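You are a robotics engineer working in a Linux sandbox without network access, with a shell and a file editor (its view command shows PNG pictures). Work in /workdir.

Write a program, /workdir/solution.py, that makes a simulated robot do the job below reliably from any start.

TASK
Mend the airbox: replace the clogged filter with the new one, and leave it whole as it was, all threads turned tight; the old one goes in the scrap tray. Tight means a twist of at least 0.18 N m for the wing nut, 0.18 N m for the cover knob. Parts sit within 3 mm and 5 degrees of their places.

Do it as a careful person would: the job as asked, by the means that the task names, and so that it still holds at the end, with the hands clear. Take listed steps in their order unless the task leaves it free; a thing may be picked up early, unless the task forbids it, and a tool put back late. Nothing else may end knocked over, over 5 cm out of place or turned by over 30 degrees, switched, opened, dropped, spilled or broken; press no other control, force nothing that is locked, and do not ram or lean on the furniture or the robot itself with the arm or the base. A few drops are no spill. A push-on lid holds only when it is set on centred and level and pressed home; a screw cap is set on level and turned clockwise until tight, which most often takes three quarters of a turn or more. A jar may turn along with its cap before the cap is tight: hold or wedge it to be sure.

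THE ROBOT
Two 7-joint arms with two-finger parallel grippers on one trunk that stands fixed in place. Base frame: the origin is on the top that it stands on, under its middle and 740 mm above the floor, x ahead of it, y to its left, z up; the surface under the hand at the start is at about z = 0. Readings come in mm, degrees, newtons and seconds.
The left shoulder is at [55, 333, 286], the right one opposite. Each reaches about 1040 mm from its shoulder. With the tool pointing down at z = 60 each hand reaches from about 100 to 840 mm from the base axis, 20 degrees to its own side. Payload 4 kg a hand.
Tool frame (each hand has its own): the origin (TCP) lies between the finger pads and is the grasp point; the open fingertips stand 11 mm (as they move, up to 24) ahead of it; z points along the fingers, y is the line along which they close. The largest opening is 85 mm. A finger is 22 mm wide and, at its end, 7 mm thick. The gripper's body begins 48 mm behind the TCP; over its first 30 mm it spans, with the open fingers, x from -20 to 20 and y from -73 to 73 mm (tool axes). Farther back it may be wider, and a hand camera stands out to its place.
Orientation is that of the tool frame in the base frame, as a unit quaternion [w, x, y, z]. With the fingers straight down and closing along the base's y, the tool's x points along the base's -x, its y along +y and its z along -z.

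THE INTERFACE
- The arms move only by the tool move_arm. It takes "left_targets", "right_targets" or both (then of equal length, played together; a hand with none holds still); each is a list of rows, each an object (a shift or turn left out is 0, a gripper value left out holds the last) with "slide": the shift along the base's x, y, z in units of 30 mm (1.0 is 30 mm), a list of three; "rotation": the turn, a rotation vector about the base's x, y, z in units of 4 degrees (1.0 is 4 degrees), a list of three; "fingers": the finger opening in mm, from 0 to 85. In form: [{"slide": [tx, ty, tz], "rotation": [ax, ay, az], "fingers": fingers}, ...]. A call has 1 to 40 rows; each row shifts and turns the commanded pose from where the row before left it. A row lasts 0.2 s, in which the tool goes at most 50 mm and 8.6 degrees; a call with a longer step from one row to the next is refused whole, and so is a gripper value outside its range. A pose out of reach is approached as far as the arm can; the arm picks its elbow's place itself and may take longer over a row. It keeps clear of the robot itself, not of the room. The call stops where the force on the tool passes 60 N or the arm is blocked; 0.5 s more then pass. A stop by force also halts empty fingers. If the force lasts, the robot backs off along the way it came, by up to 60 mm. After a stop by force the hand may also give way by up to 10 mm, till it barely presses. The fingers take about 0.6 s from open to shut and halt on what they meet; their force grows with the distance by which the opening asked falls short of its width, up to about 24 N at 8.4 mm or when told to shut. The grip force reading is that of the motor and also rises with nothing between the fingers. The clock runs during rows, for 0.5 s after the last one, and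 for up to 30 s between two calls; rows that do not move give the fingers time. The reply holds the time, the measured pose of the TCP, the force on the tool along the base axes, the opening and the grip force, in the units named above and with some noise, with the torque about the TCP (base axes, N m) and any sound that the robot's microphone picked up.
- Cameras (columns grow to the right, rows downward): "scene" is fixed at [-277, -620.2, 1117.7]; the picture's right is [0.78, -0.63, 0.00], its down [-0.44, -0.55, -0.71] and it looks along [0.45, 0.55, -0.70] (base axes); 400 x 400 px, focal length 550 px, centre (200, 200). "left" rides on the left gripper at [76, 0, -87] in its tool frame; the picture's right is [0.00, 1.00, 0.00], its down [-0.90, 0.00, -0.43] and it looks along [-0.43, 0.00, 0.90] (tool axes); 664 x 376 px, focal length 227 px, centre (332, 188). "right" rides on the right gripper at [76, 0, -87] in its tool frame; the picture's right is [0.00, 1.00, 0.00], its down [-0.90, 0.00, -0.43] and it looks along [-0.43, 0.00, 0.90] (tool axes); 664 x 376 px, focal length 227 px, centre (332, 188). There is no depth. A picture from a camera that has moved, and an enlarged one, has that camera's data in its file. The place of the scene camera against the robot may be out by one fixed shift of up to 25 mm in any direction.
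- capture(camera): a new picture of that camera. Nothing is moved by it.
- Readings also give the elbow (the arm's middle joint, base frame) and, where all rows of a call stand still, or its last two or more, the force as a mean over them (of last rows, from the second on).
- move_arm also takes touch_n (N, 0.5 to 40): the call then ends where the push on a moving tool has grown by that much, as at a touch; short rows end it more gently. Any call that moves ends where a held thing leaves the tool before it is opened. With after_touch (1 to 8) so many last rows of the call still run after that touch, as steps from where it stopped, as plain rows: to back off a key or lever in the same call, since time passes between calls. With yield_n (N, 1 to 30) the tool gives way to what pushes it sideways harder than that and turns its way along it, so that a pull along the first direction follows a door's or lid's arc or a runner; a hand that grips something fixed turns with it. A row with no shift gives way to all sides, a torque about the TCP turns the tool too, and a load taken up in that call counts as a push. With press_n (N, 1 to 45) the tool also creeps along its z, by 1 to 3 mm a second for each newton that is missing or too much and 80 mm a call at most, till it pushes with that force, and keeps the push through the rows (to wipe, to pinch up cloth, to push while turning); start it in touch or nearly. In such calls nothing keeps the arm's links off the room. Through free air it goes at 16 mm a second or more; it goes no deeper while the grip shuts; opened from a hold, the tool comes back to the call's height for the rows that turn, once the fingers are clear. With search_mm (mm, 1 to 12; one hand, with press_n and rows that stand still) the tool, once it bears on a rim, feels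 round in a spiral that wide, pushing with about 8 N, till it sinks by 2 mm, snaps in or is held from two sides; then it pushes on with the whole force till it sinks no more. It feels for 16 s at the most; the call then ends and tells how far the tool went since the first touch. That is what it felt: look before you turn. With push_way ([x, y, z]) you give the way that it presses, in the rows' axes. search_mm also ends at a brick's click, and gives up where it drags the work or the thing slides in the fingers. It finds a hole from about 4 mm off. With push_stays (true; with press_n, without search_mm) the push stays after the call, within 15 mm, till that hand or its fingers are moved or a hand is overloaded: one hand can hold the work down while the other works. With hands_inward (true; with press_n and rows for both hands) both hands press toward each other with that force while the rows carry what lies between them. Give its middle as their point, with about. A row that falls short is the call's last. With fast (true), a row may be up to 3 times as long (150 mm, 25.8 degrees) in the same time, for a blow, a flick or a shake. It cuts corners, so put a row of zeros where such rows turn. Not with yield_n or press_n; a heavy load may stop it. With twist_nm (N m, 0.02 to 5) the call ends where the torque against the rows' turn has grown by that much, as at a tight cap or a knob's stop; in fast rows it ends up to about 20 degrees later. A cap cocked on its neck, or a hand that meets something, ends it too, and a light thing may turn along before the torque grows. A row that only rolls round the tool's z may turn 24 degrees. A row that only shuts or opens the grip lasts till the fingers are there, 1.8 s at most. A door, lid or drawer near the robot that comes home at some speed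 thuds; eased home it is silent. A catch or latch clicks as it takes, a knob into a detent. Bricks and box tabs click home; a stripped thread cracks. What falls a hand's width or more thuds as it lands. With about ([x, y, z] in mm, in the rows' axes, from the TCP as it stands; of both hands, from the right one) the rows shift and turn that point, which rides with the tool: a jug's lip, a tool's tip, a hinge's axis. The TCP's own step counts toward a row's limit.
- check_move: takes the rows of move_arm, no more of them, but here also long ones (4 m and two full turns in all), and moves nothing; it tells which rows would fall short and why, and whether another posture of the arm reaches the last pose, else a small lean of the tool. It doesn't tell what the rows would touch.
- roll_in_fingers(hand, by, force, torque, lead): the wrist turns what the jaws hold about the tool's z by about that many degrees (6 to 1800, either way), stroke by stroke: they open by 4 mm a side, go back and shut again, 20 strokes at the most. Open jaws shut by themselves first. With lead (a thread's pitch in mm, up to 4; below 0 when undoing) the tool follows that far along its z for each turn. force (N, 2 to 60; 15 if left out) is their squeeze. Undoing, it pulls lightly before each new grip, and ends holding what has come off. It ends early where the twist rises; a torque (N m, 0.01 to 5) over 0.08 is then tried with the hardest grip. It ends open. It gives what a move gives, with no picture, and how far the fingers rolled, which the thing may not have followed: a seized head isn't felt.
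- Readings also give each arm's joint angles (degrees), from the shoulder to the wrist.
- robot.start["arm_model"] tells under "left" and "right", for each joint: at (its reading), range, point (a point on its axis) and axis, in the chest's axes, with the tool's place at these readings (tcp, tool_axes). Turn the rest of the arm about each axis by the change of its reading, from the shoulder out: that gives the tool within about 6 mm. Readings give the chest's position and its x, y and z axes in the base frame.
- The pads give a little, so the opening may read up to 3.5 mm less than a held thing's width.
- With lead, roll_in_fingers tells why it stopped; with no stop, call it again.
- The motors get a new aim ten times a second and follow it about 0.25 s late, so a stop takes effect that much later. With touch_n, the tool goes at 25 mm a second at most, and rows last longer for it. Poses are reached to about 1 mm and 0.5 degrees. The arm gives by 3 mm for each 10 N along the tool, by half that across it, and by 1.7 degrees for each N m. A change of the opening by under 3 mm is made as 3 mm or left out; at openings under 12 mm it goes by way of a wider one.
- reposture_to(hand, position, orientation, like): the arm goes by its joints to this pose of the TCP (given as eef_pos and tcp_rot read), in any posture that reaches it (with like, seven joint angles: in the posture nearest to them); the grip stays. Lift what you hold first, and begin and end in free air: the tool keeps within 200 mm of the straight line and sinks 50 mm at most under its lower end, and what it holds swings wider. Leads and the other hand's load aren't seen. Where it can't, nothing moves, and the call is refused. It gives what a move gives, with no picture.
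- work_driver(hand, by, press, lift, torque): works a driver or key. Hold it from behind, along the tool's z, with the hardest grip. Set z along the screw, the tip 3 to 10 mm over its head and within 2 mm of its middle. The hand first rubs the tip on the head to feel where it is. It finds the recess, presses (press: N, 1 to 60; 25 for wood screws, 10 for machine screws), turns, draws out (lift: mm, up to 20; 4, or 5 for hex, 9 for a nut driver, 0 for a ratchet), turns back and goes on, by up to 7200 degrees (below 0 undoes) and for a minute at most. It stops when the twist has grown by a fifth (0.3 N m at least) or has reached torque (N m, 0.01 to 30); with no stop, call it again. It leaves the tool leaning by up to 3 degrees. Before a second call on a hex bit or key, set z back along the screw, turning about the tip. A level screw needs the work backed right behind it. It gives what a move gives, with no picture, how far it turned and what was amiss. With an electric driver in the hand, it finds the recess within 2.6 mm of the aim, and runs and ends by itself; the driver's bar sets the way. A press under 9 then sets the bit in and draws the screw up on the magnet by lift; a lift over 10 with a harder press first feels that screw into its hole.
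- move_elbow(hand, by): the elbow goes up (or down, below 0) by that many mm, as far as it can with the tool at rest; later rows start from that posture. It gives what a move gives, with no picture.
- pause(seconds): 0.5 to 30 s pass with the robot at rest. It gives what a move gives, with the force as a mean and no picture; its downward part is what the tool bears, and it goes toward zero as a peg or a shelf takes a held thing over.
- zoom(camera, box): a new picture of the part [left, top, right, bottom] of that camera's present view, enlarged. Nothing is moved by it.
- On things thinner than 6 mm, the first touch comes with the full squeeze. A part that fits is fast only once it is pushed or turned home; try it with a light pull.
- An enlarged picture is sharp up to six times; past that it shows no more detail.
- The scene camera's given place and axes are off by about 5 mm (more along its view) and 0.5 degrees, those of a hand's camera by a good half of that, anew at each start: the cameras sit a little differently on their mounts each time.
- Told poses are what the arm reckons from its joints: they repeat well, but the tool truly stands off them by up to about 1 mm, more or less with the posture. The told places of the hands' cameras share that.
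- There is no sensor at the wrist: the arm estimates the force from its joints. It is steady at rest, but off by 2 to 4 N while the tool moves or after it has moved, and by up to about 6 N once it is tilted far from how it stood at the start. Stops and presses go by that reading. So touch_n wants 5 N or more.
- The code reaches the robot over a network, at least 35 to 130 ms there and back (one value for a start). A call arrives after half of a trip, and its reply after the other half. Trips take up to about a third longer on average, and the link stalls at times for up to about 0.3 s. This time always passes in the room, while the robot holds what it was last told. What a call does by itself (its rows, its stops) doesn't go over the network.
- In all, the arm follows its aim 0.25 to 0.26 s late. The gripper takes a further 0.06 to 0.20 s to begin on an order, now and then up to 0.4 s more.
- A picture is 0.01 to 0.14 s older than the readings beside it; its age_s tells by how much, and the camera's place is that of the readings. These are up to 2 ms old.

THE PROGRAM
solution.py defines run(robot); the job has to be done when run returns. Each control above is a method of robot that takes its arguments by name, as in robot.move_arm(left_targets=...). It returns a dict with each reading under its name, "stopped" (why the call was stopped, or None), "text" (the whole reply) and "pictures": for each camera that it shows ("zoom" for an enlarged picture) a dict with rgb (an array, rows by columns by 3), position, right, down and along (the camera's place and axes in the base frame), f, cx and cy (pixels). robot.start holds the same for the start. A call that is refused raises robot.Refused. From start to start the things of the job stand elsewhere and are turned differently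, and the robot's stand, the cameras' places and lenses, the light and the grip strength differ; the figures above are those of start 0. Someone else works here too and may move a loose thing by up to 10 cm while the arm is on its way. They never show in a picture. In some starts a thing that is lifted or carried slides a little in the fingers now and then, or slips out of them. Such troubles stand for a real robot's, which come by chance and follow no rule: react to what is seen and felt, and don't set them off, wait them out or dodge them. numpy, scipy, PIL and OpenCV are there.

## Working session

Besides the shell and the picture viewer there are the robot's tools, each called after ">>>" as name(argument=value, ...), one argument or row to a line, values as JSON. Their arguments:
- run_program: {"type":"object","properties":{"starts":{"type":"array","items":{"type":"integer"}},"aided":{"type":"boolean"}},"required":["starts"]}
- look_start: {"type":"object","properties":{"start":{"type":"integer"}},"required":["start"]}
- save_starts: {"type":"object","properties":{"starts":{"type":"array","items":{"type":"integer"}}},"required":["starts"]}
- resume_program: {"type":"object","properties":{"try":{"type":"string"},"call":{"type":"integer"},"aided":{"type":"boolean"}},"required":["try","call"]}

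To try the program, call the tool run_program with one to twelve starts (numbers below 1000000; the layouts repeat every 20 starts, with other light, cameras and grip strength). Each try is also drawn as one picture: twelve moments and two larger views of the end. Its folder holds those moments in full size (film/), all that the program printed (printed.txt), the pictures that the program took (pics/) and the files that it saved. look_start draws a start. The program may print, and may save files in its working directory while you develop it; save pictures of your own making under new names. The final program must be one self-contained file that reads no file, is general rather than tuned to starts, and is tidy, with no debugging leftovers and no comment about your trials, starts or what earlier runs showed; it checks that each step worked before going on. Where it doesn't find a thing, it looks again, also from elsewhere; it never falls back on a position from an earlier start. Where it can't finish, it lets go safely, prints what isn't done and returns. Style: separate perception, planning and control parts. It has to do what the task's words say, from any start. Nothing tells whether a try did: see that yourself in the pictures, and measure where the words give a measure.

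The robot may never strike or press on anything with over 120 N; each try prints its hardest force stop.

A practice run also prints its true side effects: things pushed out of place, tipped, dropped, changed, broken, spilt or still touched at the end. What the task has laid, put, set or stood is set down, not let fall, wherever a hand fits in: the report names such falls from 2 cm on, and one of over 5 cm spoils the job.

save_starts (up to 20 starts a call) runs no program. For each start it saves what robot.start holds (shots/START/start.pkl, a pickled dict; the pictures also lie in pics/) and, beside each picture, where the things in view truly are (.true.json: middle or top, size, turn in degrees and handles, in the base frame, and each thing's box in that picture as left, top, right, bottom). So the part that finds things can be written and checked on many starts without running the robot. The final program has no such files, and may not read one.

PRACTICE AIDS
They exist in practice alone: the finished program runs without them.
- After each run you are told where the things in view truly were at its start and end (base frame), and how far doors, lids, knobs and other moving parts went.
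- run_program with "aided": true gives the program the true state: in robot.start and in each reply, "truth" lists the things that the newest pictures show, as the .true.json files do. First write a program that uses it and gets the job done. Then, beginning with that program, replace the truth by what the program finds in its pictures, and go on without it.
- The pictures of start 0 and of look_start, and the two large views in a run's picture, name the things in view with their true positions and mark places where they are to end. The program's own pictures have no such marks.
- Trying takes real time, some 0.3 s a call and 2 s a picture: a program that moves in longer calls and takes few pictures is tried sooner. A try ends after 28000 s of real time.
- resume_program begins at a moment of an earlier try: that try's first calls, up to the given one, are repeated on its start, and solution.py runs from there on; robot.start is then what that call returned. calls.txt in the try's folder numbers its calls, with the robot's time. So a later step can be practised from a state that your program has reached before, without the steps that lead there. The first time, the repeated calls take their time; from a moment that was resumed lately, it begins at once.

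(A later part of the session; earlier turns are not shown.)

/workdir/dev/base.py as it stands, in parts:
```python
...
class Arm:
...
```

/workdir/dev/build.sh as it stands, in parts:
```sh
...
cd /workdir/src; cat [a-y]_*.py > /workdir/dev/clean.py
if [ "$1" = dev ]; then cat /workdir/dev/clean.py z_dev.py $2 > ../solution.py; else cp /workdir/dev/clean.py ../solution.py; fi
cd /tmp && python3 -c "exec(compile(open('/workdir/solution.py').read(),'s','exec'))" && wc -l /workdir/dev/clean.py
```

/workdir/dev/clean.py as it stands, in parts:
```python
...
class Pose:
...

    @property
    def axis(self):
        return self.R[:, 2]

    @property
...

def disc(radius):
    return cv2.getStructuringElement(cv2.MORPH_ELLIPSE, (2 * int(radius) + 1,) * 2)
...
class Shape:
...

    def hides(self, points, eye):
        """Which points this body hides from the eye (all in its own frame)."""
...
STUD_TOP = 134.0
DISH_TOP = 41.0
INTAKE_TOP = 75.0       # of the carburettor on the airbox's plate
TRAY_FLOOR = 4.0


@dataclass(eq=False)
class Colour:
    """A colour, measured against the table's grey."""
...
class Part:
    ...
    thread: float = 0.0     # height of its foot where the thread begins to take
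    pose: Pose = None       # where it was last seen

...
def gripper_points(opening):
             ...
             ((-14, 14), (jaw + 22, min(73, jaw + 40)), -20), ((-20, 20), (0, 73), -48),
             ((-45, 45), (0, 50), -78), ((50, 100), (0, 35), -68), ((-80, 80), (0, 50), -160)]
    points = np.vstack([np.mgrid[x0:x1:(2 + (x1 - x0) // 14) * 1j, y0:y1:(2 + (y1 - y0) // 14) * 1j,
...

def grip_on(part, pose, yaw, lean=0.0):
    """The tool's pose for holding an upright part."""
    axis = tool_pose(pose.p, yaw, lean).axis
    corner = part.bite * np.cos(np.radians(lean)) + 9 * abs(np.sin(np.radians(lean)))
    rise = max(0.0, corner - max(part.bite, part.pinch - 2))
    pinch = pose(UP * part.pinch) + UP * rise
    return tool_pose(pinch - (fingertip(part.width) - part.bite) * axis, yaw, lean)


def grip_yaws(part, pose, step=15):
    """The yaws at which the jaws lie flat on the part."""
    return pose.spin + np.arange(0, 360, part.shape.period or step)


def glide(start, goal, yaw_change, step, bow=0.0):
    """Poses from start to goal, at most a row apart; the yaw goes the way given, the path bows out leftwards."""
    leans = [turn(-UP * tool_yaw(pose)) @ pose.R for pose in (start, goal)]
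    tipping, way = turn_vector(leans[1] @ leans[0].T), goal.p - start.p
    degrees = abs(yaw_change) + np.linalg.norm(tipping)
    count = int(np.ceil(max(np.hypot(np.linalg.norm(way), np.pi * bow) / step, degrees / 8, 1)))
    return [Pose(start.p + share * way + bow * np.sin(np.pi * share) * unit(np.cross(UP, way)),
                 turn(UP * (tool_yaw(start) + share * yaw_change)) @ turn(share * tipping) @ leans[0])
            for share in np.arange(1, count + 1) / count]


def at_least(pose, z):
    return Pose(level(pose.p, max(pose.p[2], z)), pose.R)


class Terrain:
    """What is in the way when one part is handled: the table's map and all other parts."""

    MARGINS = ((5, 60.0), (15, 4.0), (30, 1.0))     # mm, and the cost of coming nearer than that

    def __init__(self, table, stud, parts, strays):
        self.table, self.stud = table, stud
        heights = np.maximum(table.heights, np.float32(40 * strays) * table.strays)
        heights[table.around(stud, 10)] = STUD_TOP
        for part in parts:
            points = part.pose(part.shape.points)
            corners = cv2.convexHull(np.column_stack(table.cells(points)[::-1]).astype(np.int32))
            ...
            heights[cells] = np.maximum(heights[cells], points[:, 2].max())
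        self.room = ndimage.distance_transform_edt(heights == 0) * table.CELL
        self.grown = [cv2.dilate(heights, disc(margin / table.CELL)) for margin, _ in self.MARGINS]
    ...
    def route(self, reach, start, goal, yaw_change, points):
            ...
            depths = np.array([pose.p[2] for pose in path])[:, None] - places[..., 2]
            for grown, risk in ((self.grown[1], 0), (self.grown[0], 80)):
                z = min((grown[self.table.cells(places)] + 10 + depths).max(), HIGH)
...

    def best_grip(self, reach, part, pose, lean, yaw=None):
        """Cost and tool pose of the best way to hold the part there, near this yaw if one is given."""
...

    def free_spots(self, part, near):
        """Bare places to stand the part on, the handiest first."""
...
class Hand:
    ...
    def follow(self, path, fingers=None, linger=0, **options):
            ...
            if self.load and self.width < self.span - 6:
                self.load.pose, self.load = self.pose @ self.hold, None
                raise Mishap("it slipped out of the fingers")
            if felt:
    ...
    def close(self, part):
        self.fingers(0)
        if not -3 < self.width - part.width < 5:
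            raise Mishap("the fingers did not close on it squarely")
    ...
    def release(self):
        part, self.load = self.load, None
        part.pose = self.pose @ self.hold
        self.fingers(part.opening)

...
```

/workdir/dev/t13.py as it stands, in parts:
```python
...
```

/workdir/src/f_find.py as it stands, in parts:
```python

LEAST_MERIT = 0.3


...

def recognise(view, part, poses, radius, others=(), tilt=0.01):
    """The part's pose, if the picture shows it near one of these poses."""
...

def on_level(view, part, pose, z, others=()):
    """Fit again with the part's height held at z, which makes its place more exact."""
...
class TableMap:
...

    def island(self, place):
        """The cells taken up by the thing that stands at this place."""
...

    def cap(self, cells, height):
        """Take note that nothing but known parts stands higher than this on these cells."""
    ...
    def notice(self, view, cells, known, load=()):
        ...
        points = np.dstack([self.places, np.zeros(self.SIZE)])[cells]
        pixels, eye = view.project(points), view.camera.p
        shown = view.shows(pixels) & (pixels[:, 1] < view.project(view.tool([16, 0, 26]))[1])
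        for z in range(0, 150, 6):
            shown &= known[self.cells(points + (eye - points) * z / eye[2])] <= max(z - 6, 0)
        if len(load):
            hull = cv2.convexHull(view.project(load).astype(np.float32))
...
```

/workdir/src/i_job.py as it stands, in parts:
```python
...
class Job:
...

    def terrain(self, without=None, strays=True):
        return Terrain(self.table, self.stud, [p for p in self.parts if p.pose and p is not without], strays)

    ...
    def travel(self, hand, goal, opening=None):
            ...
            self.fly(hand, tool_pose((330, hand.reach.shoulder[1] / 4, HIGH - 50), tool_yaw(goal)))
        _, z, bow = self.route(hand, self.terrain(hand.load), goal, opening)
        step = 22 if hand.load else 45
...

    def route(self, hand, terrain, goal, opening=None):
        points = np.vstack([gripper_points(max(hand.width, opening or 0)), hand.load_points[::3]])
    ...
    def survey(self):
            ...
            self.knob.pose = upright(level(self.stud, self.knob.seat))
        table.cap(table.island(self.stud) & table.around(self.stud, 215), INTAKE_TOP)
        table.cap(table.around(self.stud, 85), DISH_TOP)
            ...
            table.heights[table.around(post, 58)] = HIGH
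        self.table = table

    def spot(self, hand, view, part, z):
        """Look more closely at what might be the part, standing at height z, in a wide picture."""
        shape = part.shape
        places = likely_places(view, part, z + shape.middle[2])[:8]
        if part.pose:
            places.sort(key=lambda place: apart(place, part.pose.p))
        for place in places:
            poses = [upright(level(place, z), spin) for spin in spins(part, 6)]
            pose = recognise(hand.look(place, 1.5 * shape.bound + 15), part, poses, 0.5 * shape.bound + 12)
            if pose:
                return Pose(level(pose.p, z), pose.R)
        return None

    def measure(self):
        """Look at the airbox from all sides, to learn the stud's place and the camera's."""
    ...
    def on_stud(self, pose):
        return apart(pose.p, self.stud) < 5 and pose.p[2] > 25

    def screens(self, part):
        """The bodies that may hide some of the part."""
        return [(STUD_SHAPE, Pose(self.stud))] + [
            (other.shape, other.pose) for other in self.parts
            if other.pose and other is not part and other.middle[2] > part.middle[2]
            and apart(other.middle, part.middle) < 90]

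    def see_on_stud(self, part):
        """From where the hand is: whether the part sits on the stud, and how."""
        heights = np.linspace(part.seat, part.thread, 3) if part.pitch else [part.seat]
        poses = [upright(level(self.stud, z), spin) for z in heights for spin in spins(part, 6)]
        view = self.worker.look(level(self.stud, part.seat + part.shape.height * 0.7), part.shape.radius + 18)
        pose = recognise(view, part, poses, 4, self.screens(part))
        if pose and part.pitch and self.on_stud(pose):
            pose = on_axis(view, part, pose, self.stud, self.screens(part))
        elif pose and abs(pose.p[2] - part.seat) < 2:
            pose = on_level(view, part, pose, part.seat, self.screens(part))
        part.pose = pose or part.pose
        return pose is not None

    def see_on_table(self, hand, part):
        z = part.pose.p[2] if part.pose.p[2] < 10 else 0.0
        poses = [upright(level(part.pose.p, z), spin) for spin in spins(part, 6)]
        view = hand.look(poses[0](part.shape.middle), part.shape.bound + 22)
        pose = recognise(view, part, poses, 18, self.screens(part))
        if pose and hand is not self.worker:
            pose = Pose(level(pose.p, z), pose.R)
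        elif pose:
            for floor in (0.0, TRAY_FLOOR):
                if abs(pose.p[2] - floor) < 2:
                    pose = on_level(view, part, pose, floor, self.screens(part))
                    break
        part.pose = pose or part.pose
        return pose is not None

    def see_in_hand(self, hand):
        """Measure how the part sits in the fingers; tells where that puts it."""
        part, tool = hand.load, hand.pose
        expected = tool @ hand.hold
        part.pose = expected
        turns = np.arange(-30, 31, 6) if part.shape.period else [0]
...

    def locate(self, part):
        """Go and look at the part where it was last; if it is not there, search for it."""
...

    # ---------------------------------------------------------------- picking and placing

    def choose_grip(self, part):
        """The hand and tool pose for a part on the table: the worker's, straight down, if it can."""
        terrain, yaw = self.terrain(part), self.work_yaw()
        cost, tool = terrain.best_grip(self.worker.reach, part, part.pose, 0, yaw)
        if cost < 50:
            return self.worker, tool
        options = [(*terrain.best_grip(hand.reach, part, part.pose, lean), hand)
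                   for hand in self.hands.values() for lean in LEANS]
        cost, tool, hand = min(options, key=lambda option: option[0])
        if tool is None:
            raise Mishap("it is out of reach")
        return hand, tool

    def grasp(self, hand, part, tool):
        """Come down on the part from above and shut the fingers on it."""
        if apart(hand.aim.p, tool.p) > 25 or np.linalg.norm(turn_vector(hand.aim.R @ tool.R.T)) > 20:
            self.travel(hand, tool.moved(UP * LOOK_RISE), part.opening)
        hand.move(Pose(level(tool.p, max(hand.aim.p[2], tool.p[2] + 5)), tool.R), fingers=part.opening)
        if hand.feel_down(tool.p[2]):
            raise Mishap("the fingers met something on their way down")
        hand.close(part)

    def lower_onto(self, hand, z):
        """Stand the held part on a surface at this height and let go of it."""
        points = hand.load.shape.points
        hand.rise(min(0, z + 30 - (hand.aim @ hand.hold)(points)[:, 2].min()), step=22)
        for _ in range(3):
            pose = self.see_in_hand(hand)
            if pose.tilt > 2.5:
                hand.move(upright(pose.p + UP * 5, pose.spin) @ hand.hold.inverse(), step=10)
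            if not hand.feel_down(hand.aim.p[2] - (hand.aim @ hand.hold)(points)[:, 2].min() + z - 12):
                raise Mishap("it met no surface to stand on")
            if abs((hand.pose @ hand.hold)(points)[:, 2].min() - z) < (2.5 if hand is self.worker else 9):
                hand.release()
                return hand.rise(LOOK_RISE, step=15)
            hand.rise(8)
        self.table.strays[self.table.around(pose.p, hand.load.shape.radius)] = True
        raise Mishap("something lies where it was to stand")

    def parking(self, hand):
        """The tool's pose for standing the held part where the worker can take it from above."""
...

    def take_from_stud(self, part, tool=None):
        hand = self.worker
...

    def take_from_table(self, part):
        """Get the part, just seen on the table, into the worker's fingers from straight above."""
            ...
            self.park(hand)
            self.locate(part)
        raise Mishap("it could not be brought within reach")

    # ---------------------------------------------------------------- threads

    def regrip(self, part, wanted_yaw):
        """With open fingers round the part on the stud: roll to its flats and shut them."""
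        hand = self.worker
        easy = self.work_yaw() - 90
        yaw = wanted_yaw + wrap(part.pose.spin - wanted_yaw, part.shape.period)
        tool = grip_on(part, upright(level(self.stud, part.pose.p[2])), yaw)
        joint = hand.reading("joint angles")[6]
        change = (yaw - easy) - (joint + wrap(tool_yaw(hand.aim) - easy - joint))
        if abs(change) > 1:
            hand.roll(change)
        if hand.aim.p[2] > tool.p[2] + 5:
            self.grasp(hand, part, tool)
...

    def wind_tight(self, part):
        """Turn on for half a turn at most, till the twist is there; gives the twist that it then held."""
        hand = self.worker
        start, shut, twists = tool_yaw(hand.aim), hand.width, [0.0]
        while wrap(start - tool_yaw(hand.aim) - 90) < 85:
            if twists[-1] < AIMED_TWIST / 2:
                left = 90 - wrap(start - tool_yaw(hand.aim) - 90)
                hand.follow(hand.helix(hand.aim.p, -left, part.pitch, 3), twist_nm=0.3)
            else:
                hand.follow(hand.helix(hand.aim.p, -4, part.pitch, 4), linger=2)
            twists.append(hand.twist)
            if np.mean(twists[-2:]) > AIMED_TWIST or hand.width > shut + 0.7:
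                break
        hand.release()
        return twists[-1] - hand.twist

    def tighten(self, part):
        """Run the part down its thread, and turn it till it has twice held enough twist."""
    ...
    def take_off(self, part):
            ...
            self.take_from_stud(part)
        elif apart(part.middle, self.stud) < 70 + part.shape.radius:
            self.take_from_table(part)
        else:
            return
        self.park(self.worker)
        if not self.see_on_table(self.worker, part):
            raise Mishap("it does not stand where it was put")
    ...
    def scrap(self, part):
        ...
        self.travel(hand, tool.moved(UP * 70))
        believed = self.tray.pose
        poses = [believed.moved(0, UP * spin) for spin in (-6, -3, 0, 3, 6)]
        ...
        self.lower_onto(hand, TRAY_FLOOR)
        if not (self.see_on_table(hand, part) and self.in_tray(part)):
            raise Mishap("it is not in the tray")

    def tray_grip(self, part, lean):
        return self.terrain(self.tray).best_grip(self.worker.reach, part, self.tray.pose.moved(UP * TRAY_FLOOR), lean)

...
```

```bash
cd /workdir/dev; python3 - <<'E'
from ed import sub
sub('b_shape.py',("    def hides(self",'''    def lowest(self, pose):
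        return pose(self.points)[:, 2].min()

    def resting(self, R, place):
        """The pose, turned by R, that rests on the level of this place with its middle over it."""
        return Pose(place - level(R @ self.middle, self.lowest(Pose(R=R))), R)

    def hides(self'''))
sub('c_parts.py',
("DISH_TOP = 41.0\nINTAKE_TOP = 75.0       # of the carburettor on the airbox's plate\nTRAY_FLOOR = 4.0\n",
'''TRAY_FLOOR = 4.0
# The airbox from its stud towards the carburettor: from, to, half width and height of plate, pipe and carburettor.
AIRBOX = ((-70, 180, 55, 5), (0, 115, 17, 58), (110, 178, 44, 72))
DISH_RADIUS, DISH_TOP = 48.0, 41.0
'''),
(("    pose: Pose = None ",None),'''    deck: float = 0.0       # height of its flat top in the airbox
    rests: tuple = ()       # tilt and roll of the other ways in which it can lie
    waist: tuple = ()       # when it lies: where along its axis the pads take it, its width there, the most lean
    pose: Pose = None       # where it was last seen
    lost: bool = False      # whether it has left that place

    @property
    def middle(self):
        return self.pose(self.shape.middle)

    @property
    def foot(self):
        return self.shape.lowest(self.pose)

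    @property
    def lies(self):
        return self.pose.tilt > 35

    @property
    def gape(self):
        """The opening to come down on it with, as it is now."""
        return min(85, max(self.opening, self.waist[1] + 20)) if self.lies else self.opening


def make_parts():
    """Knob, cover, wing nut, retainer, old filter, new filter, tray."""
    as_filter = dict(seat=36, pinch=40, bite=9, width=57.8, opening=82, deck=86, rests=((90, 0),), waist=(36, 57, 60))
    return (Part("cover knob", KNOB_SHAPE, GREY, seat=124, pinch=16, bite=9.5, width=35.3, opening=54, pitch=1.0,
                 thread=129.6, rests=((51, 18), (90, 18), (180, 0)), waist=(17, 36, 60)),
            Part("cover", COVER_SHAPE, RED, seat=36, pinch=79, bite=8, width=53.8, opening=76, deck=124,
                 rests=((90, 0), (115, 0)), waist=(79, 54, 60)),
            Part("wing nut", NUT_SHAPE, BRASS, seat=97, pinch=5, bite=3, width=14.6, opening=46, pitch=1.25,
                 thread=104.8, rests=((96, 73), (96, 107), (120, 90)), waist=(14, 36, 10)),
            Part("retainer", RETAINER_SHAPE, GREY, seat=86, pinch=7, bite=2.5, width=24, opening=42, deck=88,
                 rests=((180, 0), (147, 0)), waist=(1, 52, 60)),
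            Part("clogged filter", FILTER_SHAPE, BROWN, **as_filter),
            Part("new filter", FILTER_SHAPE, ORANGE, **as_filter),
            Part("scrap tray", TRAY_SHAPE, PALE))
'''))
sub('f_find.py',
(("def recognise(","def on_level"),'''def best_fit(view, part, poses, radius, others=(), tilt=0.01, floor=None):
    """Merit and pose of the best fit near one of these poses; it has to rest on the floor, if one is given."""
    give = [9, 9, 4, tilt, tilt, 6 if part.shape.period or 10 < poses[0].tilt < 170 else 0.01]
    fits = [(0.0, None)]
    for _, pose in sweep(view, part.shape, poses, radius, others)[:3]:
        pose, met = refine([view], part.shape, pose, give, others)
        met *= min(1.0, colour_share(view, part, pose) / part.colour.share)
        if floor is not None:
            met *= np.interp(part.shape.lowest(pose) - floor, [-10, -4, 6, 14], [0, 1, 1, 0])
        fits.append((met, pose))
    return highest(fits)


def recognise(view, part, poses, radius, others=(), tilt=0.01):
    """The part's pose, if the picture shows it near one of these poses."""
    merit, pose = best_fit(view, part, poses, radius, others, tilt)
    return pose if merit > LEAST_MERIT else None


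def fit_resting(view, part, place, radius, others=()):
    """Merit and pose of the part standing or lying near this place, on its level."""
    shape = part.shape
    poses = [shape.resting(turn(UP * spin), place) for spin in spins(part, 6)]
    fits = [best_fit(view, part, poses, radius, others, floor=place[2])]
    if fits[0][0] > SURE_MERIT and abs(fits[0][1].p[2] - place[2]) < 4:
        return fits[0]
    merit, pose = best_fit(view, part, poses, radius, others, 4, place[2])
    fits.append((merit - 0.04, pose))
    for tilt, roll in part.rests:
        poses = [shape.resting(turn(UP * way) @ turn([0, tilt, 0]) @ turn(UP * roll), place)
                 for way in (spins(part, 6) if tilt == 180 else range(0, 360, 10))]
        fits.append(best_fit(view, part, poses, radius, others, 4, place[2]))
    return highest(fits)


'''),
("LEAST_MERIT = 0.3\n","LEAST_MERIT, SURE_MERIT = 0.3, 0.52\n"),
(("    def island(","    def cap("),'''    def outline_airbox(self, stud):
        """Put the airbox's true heights in the place of what the pictures leave standing there."""
        x, y = np.moveaxis(self.places - stud[:2], 2, 0)

        def box(angle, start, end, half):
            c, s, _ = heading(angle)
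            return (start < c * x + s * y) & (c * x + s * y < end) & (np.abs(c * y - s * x) < half)

        start, end, half, thickness = AIRBOX[0]
        angles = np.arange(0, 360, 3)
        filled = np.array([(self.heights[box(angle, start, end, half)] > 0).mean() for angle in angles])
        angle = bearing(sum(heading(a) for a in angles[filled > filled.max() - 0.02]))
        self.cap(box(angle, start - 30, end + 30, half + 30), thickness)
        for *extent, height in AIRBOX:
            self.heights[box(angle, *extent)] = height
        dish = self.around(stud, DISH_RADIUS)
        self.heights[dish] = DISH_TOP

    def fill_hollows(self):
        """Close the gaps in tall things, where a plain side of theirs may have passed for the table."""
        tall = cv2.morphologyEx(self.heights * (self.heights > 150), cv2.MORPH_CLOSE, disc(60 / self.CELL))
        self.heights = np.maximum(self.heights, tall)

    def in_sight(self, eye, points, heights):
        """Which points the eye sees past things of these heights."""
        shown = np.ones(len(points), bool)
        for rise in range(6, 280, 6):
            ray = points + (eye - points) * np.minimum(rise / (eye[2] - points[:, 2:]), 1)
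            shown &= heights[self.cells(ray)] < ray[:, 2]
        return shown

'''),
("        for z in range(0, 150, 6):\n            shown &= known[self.cells(points + (eye - points) * z / eye[2])] <= max(z - 6, 0)\n","        shown &= (known[cells] == 0) & self.in_sight(view.camera.p, points, known)\n"),
("        pixels, eye = view.project(points), view.camera.p\n","        pixels = view.project(points)\n"),
("        dish = self.around(stud, DISH_RADIUS)\n        self.heights[dish] = DISH_TOP\n","        self.heights[self.around(stud, DISH_RADIUS)] = DISH_TOP\n"))
sub('a_head.py',("def disc(radius):",'''def lowest(options):
    """Of tuples that begin with a number, the one with the least."""
    return min(options, key=lambda option: option[0])


def highest(options):
    return max(options, key=lambda option: option[0])


def disc(radius):'''),
("    @property\n    def spin(self):\n        return yaw_of(self.R)\n",'''    @property
    def spin(self):
        return yaw_of(self.R)
'''))
sub('g_plan.py',
("((-80, 80), (0, 50), -160)]","((-80, 80), (0, 50), -160),\n             ((-50, 50), (0, 50), -225), ((-50, 50), (0, 50), -290)]"),
(("def grip_on(","def glide("),'''def grip_on(part, pose, yaw, lean=0.0):
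    """The tool's pose for holding a part that stands, if need be a little askew."""
    axis = tool_pose(pose.p, yaw, lean).axis
    corner = part.bite * np.cos(np.radians(lean)) + 9 * abs(np.sin(np.radians(lean)))
    pinch = part.pinch + max(0.0, corner - max(part.bite, part.pinch - 2))
    askew = Pose(pose.p, pose.R @ turn(-UP * pose.spin))
    return askew @ tool_pose(UP * pinch - (fingertip(part.width) - part.bite) * axis, yaw, lean)


def standing_grips(part, pose, lean):
    """Cost and tool pose of the ways to hold a standing part with the jaws flat on it."""
    return [((lean / 25) ** 2, grip_on(part, pose, pose.spin + yaw, lean))
            for yaw in range(0, 360, part.shape.period or 15)]


def lying_grips(part):
    """Cost and tool pose of the ways to hold a lying part so that leaning the tool raises it."""
    along, width, most = part.waist
    pose, grips = part.pose, []
    waist = pose(UP * along)
    for way in [bearing(pose.axis)] if pose.tilt < 168 else pose.spin + np.arange(0, 360, 36):
        for yaw, sign, leans in ((way, 1, (0, 10, 20, 35, 50, 60)), (way + 180, -1, (0, -10, -20, -30, -35))):
            for lean in leans:
                slant = np.radians(abs(lean))
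                bite = min(9.0, (waist[2] - part.foot - 1.2 - 11 * np.sin(slant)) / np.cos(slant))
                tool = tool_pose(waist, yaw, lean)
                tool = tool.moved(-(fingertip(width) - bite) * tool.axis)
                if abs(lean) <= most and bite > -1 and tool(gripper_points(width))[:, 2].min() > part.foot:
                    left = max(0.0, pose.tilt - abs(lean) - (30 if sign > 0 else 62))
                    grips.append((left / 3 + (lean / 40) ** 2, tool))
    return grips


def stance(shape, hold, width):
    """The tool's pose that sets a held part down at the origin, as nearly upright as the gripper allows."""
    x, _, z = DOWN @ hold.axis
    needed = -np.degrees(np.arctan2(x, z))
    for lean in np.linspace(needed, 0, 1 + int(abs(needed) // 2.5)):
        R = tool_pose(UP, 0, lean).R @ hold.R
        tool = shape.resting(turn(UP * yaw_of(R)) if lean == needed else R, np.zeros(3)) @ hold.inverse()
        if -38 < lean < 75 and tool(gripper_points(width))[:, 2].min() > 0:
            break
    return tool


'''),
("        self.room = ","        self.heights = heights\n        self.room = "),
("for grown, risk in ((self.grown[1], 0), (self.grown[0], 80)):","for grown, risk in ((self.grown[1], 0), (self.grown[0], 80), (self.heights, 160)):"),
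(("    def best_grip(","    def free_spots"),'''    def best_grip(self, reach, grips, opening, yaw=None):
        """Cost and tool pose of the best of these grips, near this yaw if one is given."""
        options = [(np.inf, None)]
        for cost, tool in grips:
            cost += reach.strain(tool) + (0 if yaw is None else abs(wrap(tool_yaw(tool) - yaw)) / 200)
            if cost < np.inf:
                options.append((cost + self.crowding(tool, opening), tool))
        return lowest(options)

    def low_places(self, near):
        """Places, nearest first, that between them take in the low things a part may have landed on."""
        places = self.table.places[(self.table.heights > 0) & (self.table.heights < 10)]
        places, chosen = places[np.linalg.norm(places - near[:2], axis=1) < 200], []
        for place in places[np.argsort(np.linalg.norm(places - near[:2], axis=1))]:
            if all(apart(place, other) > 50 for other in chosen):
                chosen.append(level(place, 2))
        return chosen

'''))
sub('h_hand.py',
("                self.load.pose, self.load = self.pose @ self.hold, None\n","                self.load.pose, self.load.lost = self.pose @ self.hold, True\n                self.load = None\n"),
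("        if not -3 < self.width - part.width < 5:","        if not -3 - 2 * part.lies < self.width - (part.waist[1] if part.lies else part.width) < 5:"),
("        part, self.load = self.load, None\n        part.pose = self.pose @ self.hold\n        self.fingers(part.opening)","        part, self.load = self.load, None\n        part.pose = self.pose @ self.hold\n        self.fingers(min(85, max(part.opening, self.span + 16)))"))
sub('i_job.py',
("[p for p in self.parts if p.pose and p is not without], strays)","[p for p in self.known() if p is not without], strays)"),
("    def terrain(self",'''    def known(self):
        return [part for part in self.parts if part.pose and not part.lost]

    def terrain(self'''),
(("        _, z, bow = self.route(","    def route("),'''        terrain, step = self.terrain(hand.load), 22 if hand.load else 45
        _, z, bow = self.route(hand, terrain, goal, opening)
        if z > hand.aim.p[2]:
            hand.rise(z - hand.aim.p[2], step)
        hand.move(at_least(goal, z), step, bow, fingers=opening)
        if z > goal.p[2] + 1 and terrain.crowding(goal, hand.width) < 50:
            hand.move(goal, step)
        elif z > goal.p[2] + 1 and hand.feel_down(goal.p[2]):
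            raise Mishap("the hand met something on its way down")

'''),
(("        table.cap(table.island","        self.table = table"),'''        for part in self.known():
            if part.foot < 10:
                table.cap(table.around(part.middle, part.shape.radius + 20), TRAY_FLOOR * (part is self.tray))
        table.outline_airbox(self.stud)
        table.fill_hollows()
        table.heights[table.around(np.zeros(3), 50)] = np.maximum(table.heights[table.around(np.zeros(3), 50)], 90)
        for hand in self.hands.values():
            table.heights[table.around(hand.reach.shoulder, 58)] = HIGH
'''),
(("    def spot(self","    def measure("),'''    def spot(self, hand, view, part, z):
        """Look more closely at what might be the part, standing at height z, in a wide picture."""
        shape = part.shape
        for place in likely_places(view, part, z + shape.middle[2])[:8]:
            pose = recognise(hand.look(place, 1.5 * shape.bound + 15), part, [upright(level(place, z))],
                             0.5 * shape.bound + 12)
            if pose:
                return Pose(level(pose.p, z), pose.R)
        return None

'''),
("            (other.shape, other.pose) for other in self.parts\n            if other.pose and other is not part and other.middle[2] > part.middle[2]\n            and apart(other.middle, part.middle) < 90]",
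 "            (other.shape, other.pose) for other in self.known()\n            if other is not part and other.middle[2] > place[2] and apart(other.middle, place) < 90]"),
('''    def screens(self, part):
        """The bodies that may hide some of the part."""''','''    def screens(self, part, place):
        """The bodies that may hide some of the part if its middle is at this place."""'''),
(("    def see_on_stud(","    def see_in_hand("),'''    def see_on_stud(self, part):
        """From where the hand is: whether the part sits on the stud, and how."""
        heights = np.linspace(part.seat, part.thread, 3) if part.pitch else [part.seat]
        poses = [upright(level(self.stud, z), spin) for z in heights for spin in spins(part, 6)]
        view = self.worker.look(level(self.stud, part.seat + part.shape.height * 0.7), part.shape.radius + 18)
        others = self.screens(part, poses[0](part.shape.middle))
        pose = recognise(view, part, poses, 4, others)
        if pose and part.pitch and self.on_stud(pose):
            pose = on_axis(view, part, pose, self.stud, others)
        elif pose and abs(pose.p[2] - part.seat) < 2:
            pose = on_level(view, part, pose, part.seat, others)
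        part.pose, part.lost = pose or part.pose, pose is None
        return not part.lost

    def see_resting(self, hand, part):
        """From where the hand is: whether the part rests about where it is thought to, and how."""
        place = level(part.middle, part.foot if part.foot > 25 else 1.0)
        view, others = hand.look(part.middle, part.shape.bound + 22), self.screens(part, part.middle)
        merit, pose = fit_resting(view, part, place, 18, others)
        part.lost = merit < LEAST_MERIT
        if part.lost:
            return False
        foot = part.shape.lowest(pose)
        floor = min((0.0, TRAY_FLOOR), key=lambda z: abs(z - foot))
        if hand is not self.worker:
            pose = pose.moved(UP * (np.round(place[2] - 1) - foot))
        elif abs(foot - floor) < 2:
            pose = on_level(view, part, pose, pose.p[2] + floor - foot, others)
        part.pose = pose
        self.table.strays[self.table.around(part.middle, part.shape.bound + 10)] = False
        return True

'''),
(("    def locate(self","    # ---------------------------------------------------------------- picking"),'''    def inspect(self, part):
        """Go and look at the part from close above; tells whether it is where it was thought to be."""
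        if self.on_stud(part.pose):
            above = max(STUD_TOP, part.seat + part.shape.height) + 32
            yaw = tool_yaw(self.worker.aim) if apart(self.worker.aim.p, self.stud) < 20 else self.work_yaw()
            self.travel(self.worker, tool_pose(level(self.stud, above), yaw), part.opening)
            return self.see_on_stud(part)
        hand, tool = self.choose_grip(part)
        self.travel(hand, tool.moved(UP * HOVER), part.gape)
        self.look_for_strays(hand)
        hand, tool = self.choose_grip(part)
        self.travel(hand, tool.moved(-LOOK_RISE * tool.axis), part.gape)
        return self.see_resting(hand, part)

    def locate(self, part):
        """Go and look at the part where it was last; if it is not there, search for it."""
        if (not part.lost or self.on_stud(part.pose)) and self.inspect(part):
            return
        last = part.pose
        for hand, tool in self.lookouts(last.p):
            self.travel(hand, tool, 85)
            merit, pose = self.scan(hand, part, last.p)
            if merit > LEAST_MERIT:
                part.pose = pose
                self.table.strays[self.table.around(part.middle, part.shape.bound + 45)] = False
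                if self.inspect(part):
                    return
                part.pose = last
        raise Mishap("it is nowhere to be seen")

    def lookouts(self, place):
        """Hands and poses to search from: first above the place, then over the whole table."""
        terrain = self.terrain()
        near = [(hand, tool) for hand in self.hands.values() for turned in (70, -110, -20)
                for tool in [tool_pose(level(place, 260), hand.reach.easy_yaw(tool_pose(place, 0)) + turned, 10)]
                if hand.reach.strain(tool) < 5 and terrain.crowding(tool, 85) < 50]
        return near[:3] + [(self.hands[side], tool_pose(level(spot, HIGH), yaw, lean))
                           for side, spot, yaw, lean in sorted(STATIONS, key=lambda station: apart(station[1], place))]

    def scan(self, hand, part, last):
        """Merit and pose of the likeliest sight of a lost part from where the hand is."""
        shape, view, terrain = part.shape, hand.look(), self.terrain(strays=False)
        eye, middle = view.camera.p, min(shape.middle[2], shape.radius)
        patches = sorted(likely_places(view, part, middle), key=lambda place: apart(place, last))
        places = [(level(place, 1), 0.5 * shape.bound + 12) for place in patches
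                  if self.table.in_sight(eye, level(place, shape.height + 12)[None], terrain.heights)[0]][:8]
        if apart(eye, last) < 150:
            deck = max([other.deck for other in self.known() if self.on_stud(other.pose)] + [DISH_TOP - 5])
            places += [(level(self.stud, deck), 40)] + [(place, 40) for place in terrain.low_places(last)[:10]]
        fits = [(0.0, None)]
        for place, radius in places:
            centre = place + UP * middle
            if view.shows(view.project(centre), 12) and not view.behind_fingers(centre[None])[0]:
                closer = hand.look(centre, shape.bound + radius + 4)
                fits.append(fit_resting(closer, part, place, radius, self.screens(part, centre)))
                if fits[-1][0] > SURE_MERIT - 0.07:
                    break
        return highest(fits)

'''),
(("    def choose_grip(","    def take_from_stud"),'''    def choose_grip(self, part):
        """The hand and tool pose for a loose part: the worker's, along the part's axis, if it can."""
        terrain = self.terrain(part)
        first = lying_grips(part) if part.lies else standing_grips(part, part.pose, 0)
        cost, tool = terrain.best_grip(self.worker.reach, first, part.gape, self.work_yaw())
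        if cost < 50:
            return self.worker, tool
        grips = first if part.lies else [grip for lean in LEANS for grip in standing_grips(part, part.pose, lean)]
        cost, tool, hand = lowest((cost + 3 * (hand is not self.worker), tool, hand) for hand in self.hands.values()
                                  for cost, tool in [terrain.best_grip(hand.reach, grips, part.gape)])
        if tool is None:
            raise Mishap("it is out of reach")
        return hand, tool

    def grasp(self, hand, part, tool):
        """Come down on the part from above and shut the fingers on it."""
        if apart(hand.aim.p, tool.p) > 45 or np.linalg.norm(turn_vector(hand.aim.R @ tool.R.T)) > 20:
            self.travel(hand, tool.moved(UP * LOOK_RISE), part.gape)
        hand.move(Pose(level(tool.p, max(hand.aim.p[2], tool.p[2] + 5)), tool.R), fingers=part.gape)
        if hand.feel_down(tool.p[2]) and hand.pose.p[2] > tool.p[2] + 2 * part.lies:
            raise Mishap("the fingers met something on their way down")
        hand.close(part)

    def lower_onto(self, hand, z):
        """Set the held part down on a surface at this height and let go of it."""
        shape = hand.load.shape
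        hand.rise(min(0, z + 30 - shape.lowest(hand.aim @ hand.hold)), step=22)
        for _ in range(3):
            pose = self.see_in_hand(hand)
            place = level(pose(shape.middle), shape.lowest(pose) + 5)
            tool = upright(place, tool_yaw(hand.aim)) @ stance(shape, hand.hold, hand.span)
            if np.linalg.norm(turn_vector(tool.R @ hand.aim.R.T)) > 2.5:
                hand.move(tool, step=10)
            if not hand.feel_down(hand.aim.p[2] - shape.lowest(hand.aim @ hand.hold) + z - 12):
                raise Mishap("it met no surface to stand on")
            if abs(shape.lowest(hand.pose @ hand.hold) - z) < (2.5 + 3 * (tool.tilt < 160) if hand is self.worker else 9):
                hand.release()
                return hand.rise(LOOK_RISE, step=15)
            hand.rise(8)
        self.table.strays[self.table.around(place, shape.radius)] = True
        raise Mishap("something lies where it was to stand")

    def parking(self, hand):
        """The tool's pose for setting the held part down where the worker can take it from above."""
        part, yaw = hand.load, tool_yaw(hand.aim)
        terrain, standing = self.terrain(part), stance(part.shape, hand.hold, hand.span)
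        options = []
        for rank, spot in enumerate(terrain.free_spots(part, hand.aim.p)):
            if self.worker.reach.strain(grip_on(part, upright(spot), self.work_yaw())) < 3:
                tools = [(abs(turned) / 60 + rank / 20, upright(spot, yaw + turned) @ standing)
                         for turned in range(-180, 180, 30)]
                options.append(terrain.best_grip(hand.reach, tools, min(85, hand.span + 25)))
            if len(options) > 30 and lowest(options)[0] < rank / 20 + 2:
                break
        options = sorted((option for option in options if option[1]), key=lambda option: option[0])[:6]
        if not options:
            raise Mishap("there is no free spot for it")
        return lowest((30 * cost + self.route(hand, terrain, tool)[0], tool) for cost, tool in options)[1]

    def park(self, hand):
        """Set the held part down on a free spot."""
        for _ in range(4):
            tool = self.parking(hand)
            self.travel(hand, tool.moved(UP * 60))
            self.look_for_strays(hand)
            spot = (tool @ hand.hold)(hand.load.shape.middle)
            if not self.table.strays[self.table.around(spot, hand.load.shape.radius + 22)].any():
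                break
        self.lower_onto(hand, 0)

'''),
(("    def take_from_table(","    # ---------------------------------------------------------------- threads"),'''    def take_loose(self, part):
        """Get a loose part, just seen, into the worker's fingers along its axis; stand it up first if need be."""
        for _ in range(5):
            hand, tool = self.choose_grip(part)
            self.grasp(hand, part, tool)
            hand.rise(12, step=4)
            if hand is self.worker and hand.hold.axis[2] < -0.995 and not part.lies:
                return
            self.see_in_hand(hand)
            self.park(hand)
            self.locate(part)
        raise Mishap("it could not be got hold of from above")

'''),
("        return apart(pose.p, self.stud) < 5 and pose.p[2] > 25","        return apart(pose.p, self.stud) < 6 and pose.p[2] > 25 and pose.tilt < 35"),
(("    def wind_tight(","    def tighten("),'''    def wind_tight(self, part):
        """Turn on for half a turn at most, the last of it step by step; gives the twist that it then held."""
        hand = self.worker
        start, shut = tool_yaw(hand.aim), hand.width
        hand.follow(hand.helix(hand.aim.p, -165, part.pitch, 3), twist_nm=0.3)
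        twists = [0.0]
        while len(twists) < 12 and wrap(start - tool_yaw(hand.aim) - 90) < 95:
            hand.follow(hand.helix(hand.aim.p, -4, part.pitch, 4), linger=2)
            twists.append(hand.twist)
            if np.mean(twists[-2:]) > AIMED_TWIST or hand.width > shut + 0.7:
                break
        hand.release()
        return twists[-1] - hand.twist

'''),
("            self.take_from_table(part)\n        else:\n            return\n        self.park(self.worker)\n        if not self.see_on_table(self.worker, part):","            self.take_loose(part)\n        else:\n            return\n        self.park(self.worker)\n        if not self.see_resting(self.worker, part):"),
("        elif apart(part.middle, self.stud) < 70 + part.shape.radius:","        elif apart(part.middle, self.stud) < 70 + part.shape.radius or part.foot > 15:"),
("                self.take_from_table(part)\n            self.slip_on","                self.take_loose(part)\n            self.slip_on"),
(("        self.locate(part)\n        terrain = self.terrain(part)\n        options = []","        believed = "),'''        self.locate(part)
        if self.in_tray(part):
            return
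        if self.on_stud(part.pose):
            terrain, options = self.terrain(part), []
            for lean in LEANS:
                cost, tool = terrain.best_grip(hand.reach, standing_grips(part, part.pose, lean), 85, self.work_yaw())
                options.append((cost + self.tray_grip(standing_grips(part, upright(UP * 0), lean)[0][1])[0], tool))
            self.take_from_stud(part, lowest(options)[1])
        else:
            self.take_loose(part)
        cost, tool = self.tray_grip(stance(part.shape, hand.hold, hand.span))
        if tool is None:
            raise Mishap("the arm cannot bring it to the tray")
        self.travel(hand, tool.moved(UP * 70))
'''),
("        if not (self.see_on_table(hand, part) and self.in_tray(part)):","        if not (self.see_resting(hand, part) and self.in_tray(part)):"),
(("    def tray_grip(","    def slip_on("),'''    def tray_grip(self, standing):
        """Cost and pose of the tool for setting a part in the tray, given its pose for doing so at the origin."""
        tools = [(0, upright(self.tray.pose.p + UP * TRAY_FLOOR, yaw) @ standing) for yaw in range(0, 360, 15)]
        return self.terrain(self.old).best_grip(self.worker.reach, tools, 85)

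'''))
sub('z_dev.py',(("def _wrapfit(f):","_cal0="),'''def _wrapfit(f):
    def _w(view,part,*a,**k):
        _S['met']=[]; t0=time.time(); res=f(view,part,*a,**k); t=view.truth.get(_TN.get(part.name,part.name))
        m,pose=res if isinstance(res,tuple) else (None,res)
        _L('   v%03d'%view.id,f.__name__,_who(),part.name,'met',_S['met'] if m is None else round(m,2),*(['NONE'] if pose is None else [pose(part.shape.middle) if m else pose.p,'tilt %.1f spin %.0f col %.2f'%(pose.tilt,pose.spin,colour_share(view,part,pose))]),*(['T',t.get('centre'),t.get('foot_top_z'),t.get('yaw'),t.get('tilt')] if t else []),'%.1fs'%(time.time()-t0))
        pickle.dump(dict(part=part.name,pose=pose and (pose.p,pose.R)),open('r%03d.pkl'%view.id,'wb')); return res
    return _w
recognise,on_level,on_axis,fit_resting=map(_wrapfit,(recognise,on_level,on_axis,fit_resting))
'''))
E
cat > /workdir/src/zz_chaos.txt <<'E'

# ---- practice only: let go of carried parts at random, to exercise the recovery
import random
CHAOS={'cover knob':.5,'wing nut':.4,'retainer':.25,'cover':.25,'new filter':.25,'clogged filter':.25}
_send1=Hand.send; _C={'n':0,'plan':None}
_close0=Hand.close
def _close(self,part):
    _close0(self,part)
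    if 'rng' not in _C: _C['rng']=random.Random(int(self.mount.p[0]*1e6))
    r=_C['rng']; _C['plan']=r.uniform(2,45) if r.random()<CHAOS[part.name] and _C['n']<4 else None
Hand.close=_close
def _send(self,rows,**o):
    w=_who()
    if self.load and _C['plan'] is not None and not any(k in w for k in('unscrew','tighten','start_thread','fingers','is_caught')):
        if _C['plan']<len(rows):
            k=int(_C['plan']); _C['plan']=None; _C['n']+=1; rows=[dict(x) for x in rows[:k+2]]; rows[k]['fingers']=min(85.,self.span+12); _L('CHAOS',self.load.name)
            _send1(self,rows); return _send1(self,[{'fingers':0.},{},{}]) or 'chaos'
        _C['plan']-=len(rows)
    return _send1(self,rows,**o)
Hand.send=_send
E
./build.sh dev && python3 -m pyflakes clean.py 2>&1 | head
```

```text
1671 /workdir/dev/clean.py
python3.13: No module named pyflakes
```

```bash
cd /workdir/src; sed -i -E 's/(^|[^._a-z])lowest\(/\1cheapest(/g; s/(^|[^._a-z])highest\(/\1likeliest(/g; s/def cheapest\(self, pose\)/def lowest(self, pose)/' [a-y]_*.py; cd ../dev; ./build.sh dev; grep -n "inverted\|retainer met" ../runs/016_start18/log.txt | cut -c1-170 | tail -8; cat > t17.py <<'E'
from t13 import *
import time
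np.set_printoptions(precision=1,suppress=True,linewidth=200)
P=make_parts()
for part in P[:5]:
    for tilt,roll in part.rests:
        part.pose=part.shape.resting(turn(UP*40)@turn([0,tilt,0])@turn(UP*roll),np.array([300,0,0.]))
        G=sorted(lying_grips(part),key=lambda g:g[0]); out=[]
        for c,tool in G[:1]+G[-1:]:
            hold=tool.inverse()@part.pose; st=stance(part.shape,hold,part.waist[1])
            out.append(f'cost {c:.1f} pick {180-tool.tilt:.0f} place {180-st.tilt:.0f} left {(st@hold).tilt:.0f}')
        print(part.name,tilt,len(G),out)
    part.pose=upright([300,0,0]); tool=grip_on(part,part.pose,20); st=stance(part.shape,tool.inverse()@part.pose,part.width); print('   std',st.p,st.tilt,tool_yaw(st))
ims=[]
for f,part,c in (('016_start13/v067',P[0],(174,-41)),('015_start7/v051',P[4],(338,179))):
    v=view('/workdir/runs/'+f); t0=time.time(); m,p=fit_resting(v,part,np.array([*c,1.]),18); print(f,m,p and (p(part.shape.middle),p.tilt),time.time()-t0)
    ims.append(overlay(v,[(part.shape,p)] if p else []))
for k,st in ((5,(250,150)),(17,(283,212)),(19,(200,100)),(11,(250,150))):
    vs=survey_views(f'/workdir/runs/{"015" if k<8 else "016"}_start{k}'); T=TableMap(vs); T.outline_airbox(np.array([*st,134.])); T.fill_hollows()
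    ims.append(cv2.resize(cv2.applyColorMap((np.minimum(np.sqrt(T.heights[10:170,70:280])*16,255)[::-1,::-1]).astype(np.uint8),cv2.COLORMAP_TURBO),None,fx=2,fy=2))
mont(ims,3)
E
python3 t17.py
```

```text
1671 /workdir/dev/clean.py
292:   v054 recognise take_off>locate>see_on_stud retainer met [0.69] [150.46  49.94  86.29] tilt 0.0 spin -0 col 0.99 T [150.0, 50.0, 92.0] [86.0, 97.0] -90.0 0 0.1s
293:   v054 on_level take_off>locate>see_on_stud retainer met [0.69] [150.57  49.91  86.  ] tilt 0.0 spin -0 col 0.99 T [150.0, 50.0, 92.0] [86.0, 97.0] -90.0 0 0.0s
311:   v055 recognise take_off>locate>see_on_table retainer met [0.44] [270.09 258.8    9.4 ] tilt 0.0 spin -27 col 1.00 0.1s
cover knob 51 11 ['cost 0.0 pick 0 place 51 left 0', 'cost 7.0 pick 0 place 36 left 15']
cover knob 90 11 ['cost 0.6 pick 30 place 60 left 0', 'cost 20.0 pick 0 place 36 left 54']
cover knob 180 70 ['cost 29.9 pick 30 place 70 left 80', 'cost 50.0 pick 0 place 38 left 142']
   std [ 0.   0.  29.9] 179.99999879258172 0.0
cover 90 11 ['cost 0.6 pick 30 place 60 left 0', 'cost 20.0 pick 0 place 36 left 54']
cover 115 11 ['cost 6.8 pick 35 place 72 left 7', 'cost 28.3 pick 0 place 38 left 77']
   std [ 0.   0.  91.4] 179.99999879258172 0.0
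wing nut 96 4 ['cost 8.1 pick 10 place 68 left 18', 'cost 22.0 pick 0 place 38 left 58']
wing nut 96 4 ['cost 8.1 pick 10 place 68 left 18', 'cost 22.0 pick 0 place 38 left 58']
wing nut 120 4 ['cost 16.1 pick 10 place 69 left 41', 'cost 30.0 pick 0 place 36 left 84']
   std [ 0.   0.  26.5] 179.99999879258172 0.0
retainer 180 100 ['cost 28.4 pick 35 place 72 left 72', 'cost 50.0 pick 0 place 38 left 142']
retainer 147 11 ['cost 17.4 pick 35 place 69 left 43', 'cost 39.0 pick 0 place 35 left 112']
   std [ 0.   0.  28.7] 179.99999879258172 0.0
clogged filter 90 11 ['cost 0.6 pick 30 place 60 left 0', 'cost 20.0 pick 0 place 36 left 54']
   std [ 0.   0.  50.6] 179.99999879258172 0.0
016_start13/v067 0.5989563065661685 (array([173.6, -41.8,  13.8]), np.float64(53.085563386001226)) 1.8357069492340088
015_start7/v051 0.34424986723051704 (array([337.6, 178.5,  27.9]), np.float64(89.25409208926699)) 0.8917334079742432
```

View /workdir/dev/v.png

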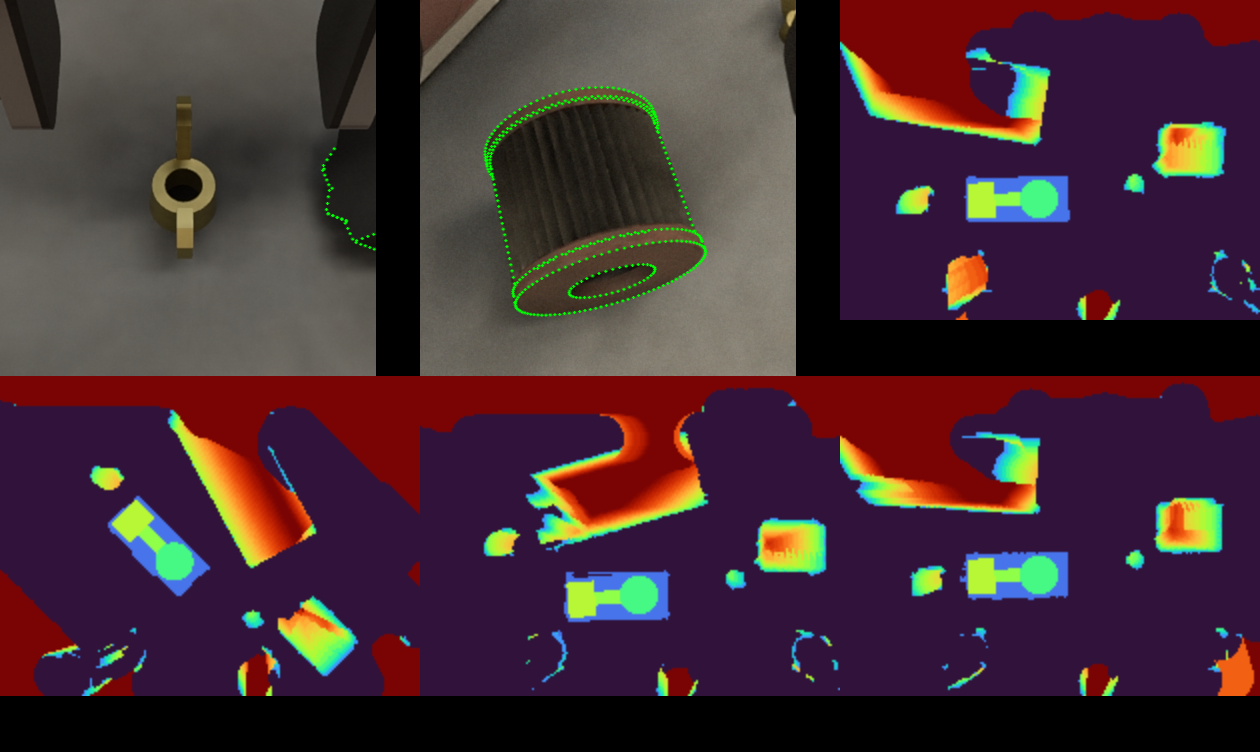

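```bash
cd /workdir/dev; ./build.sh dev zz_chaos.txt
```

```text
1671 /workdir/dev/clean.py
```

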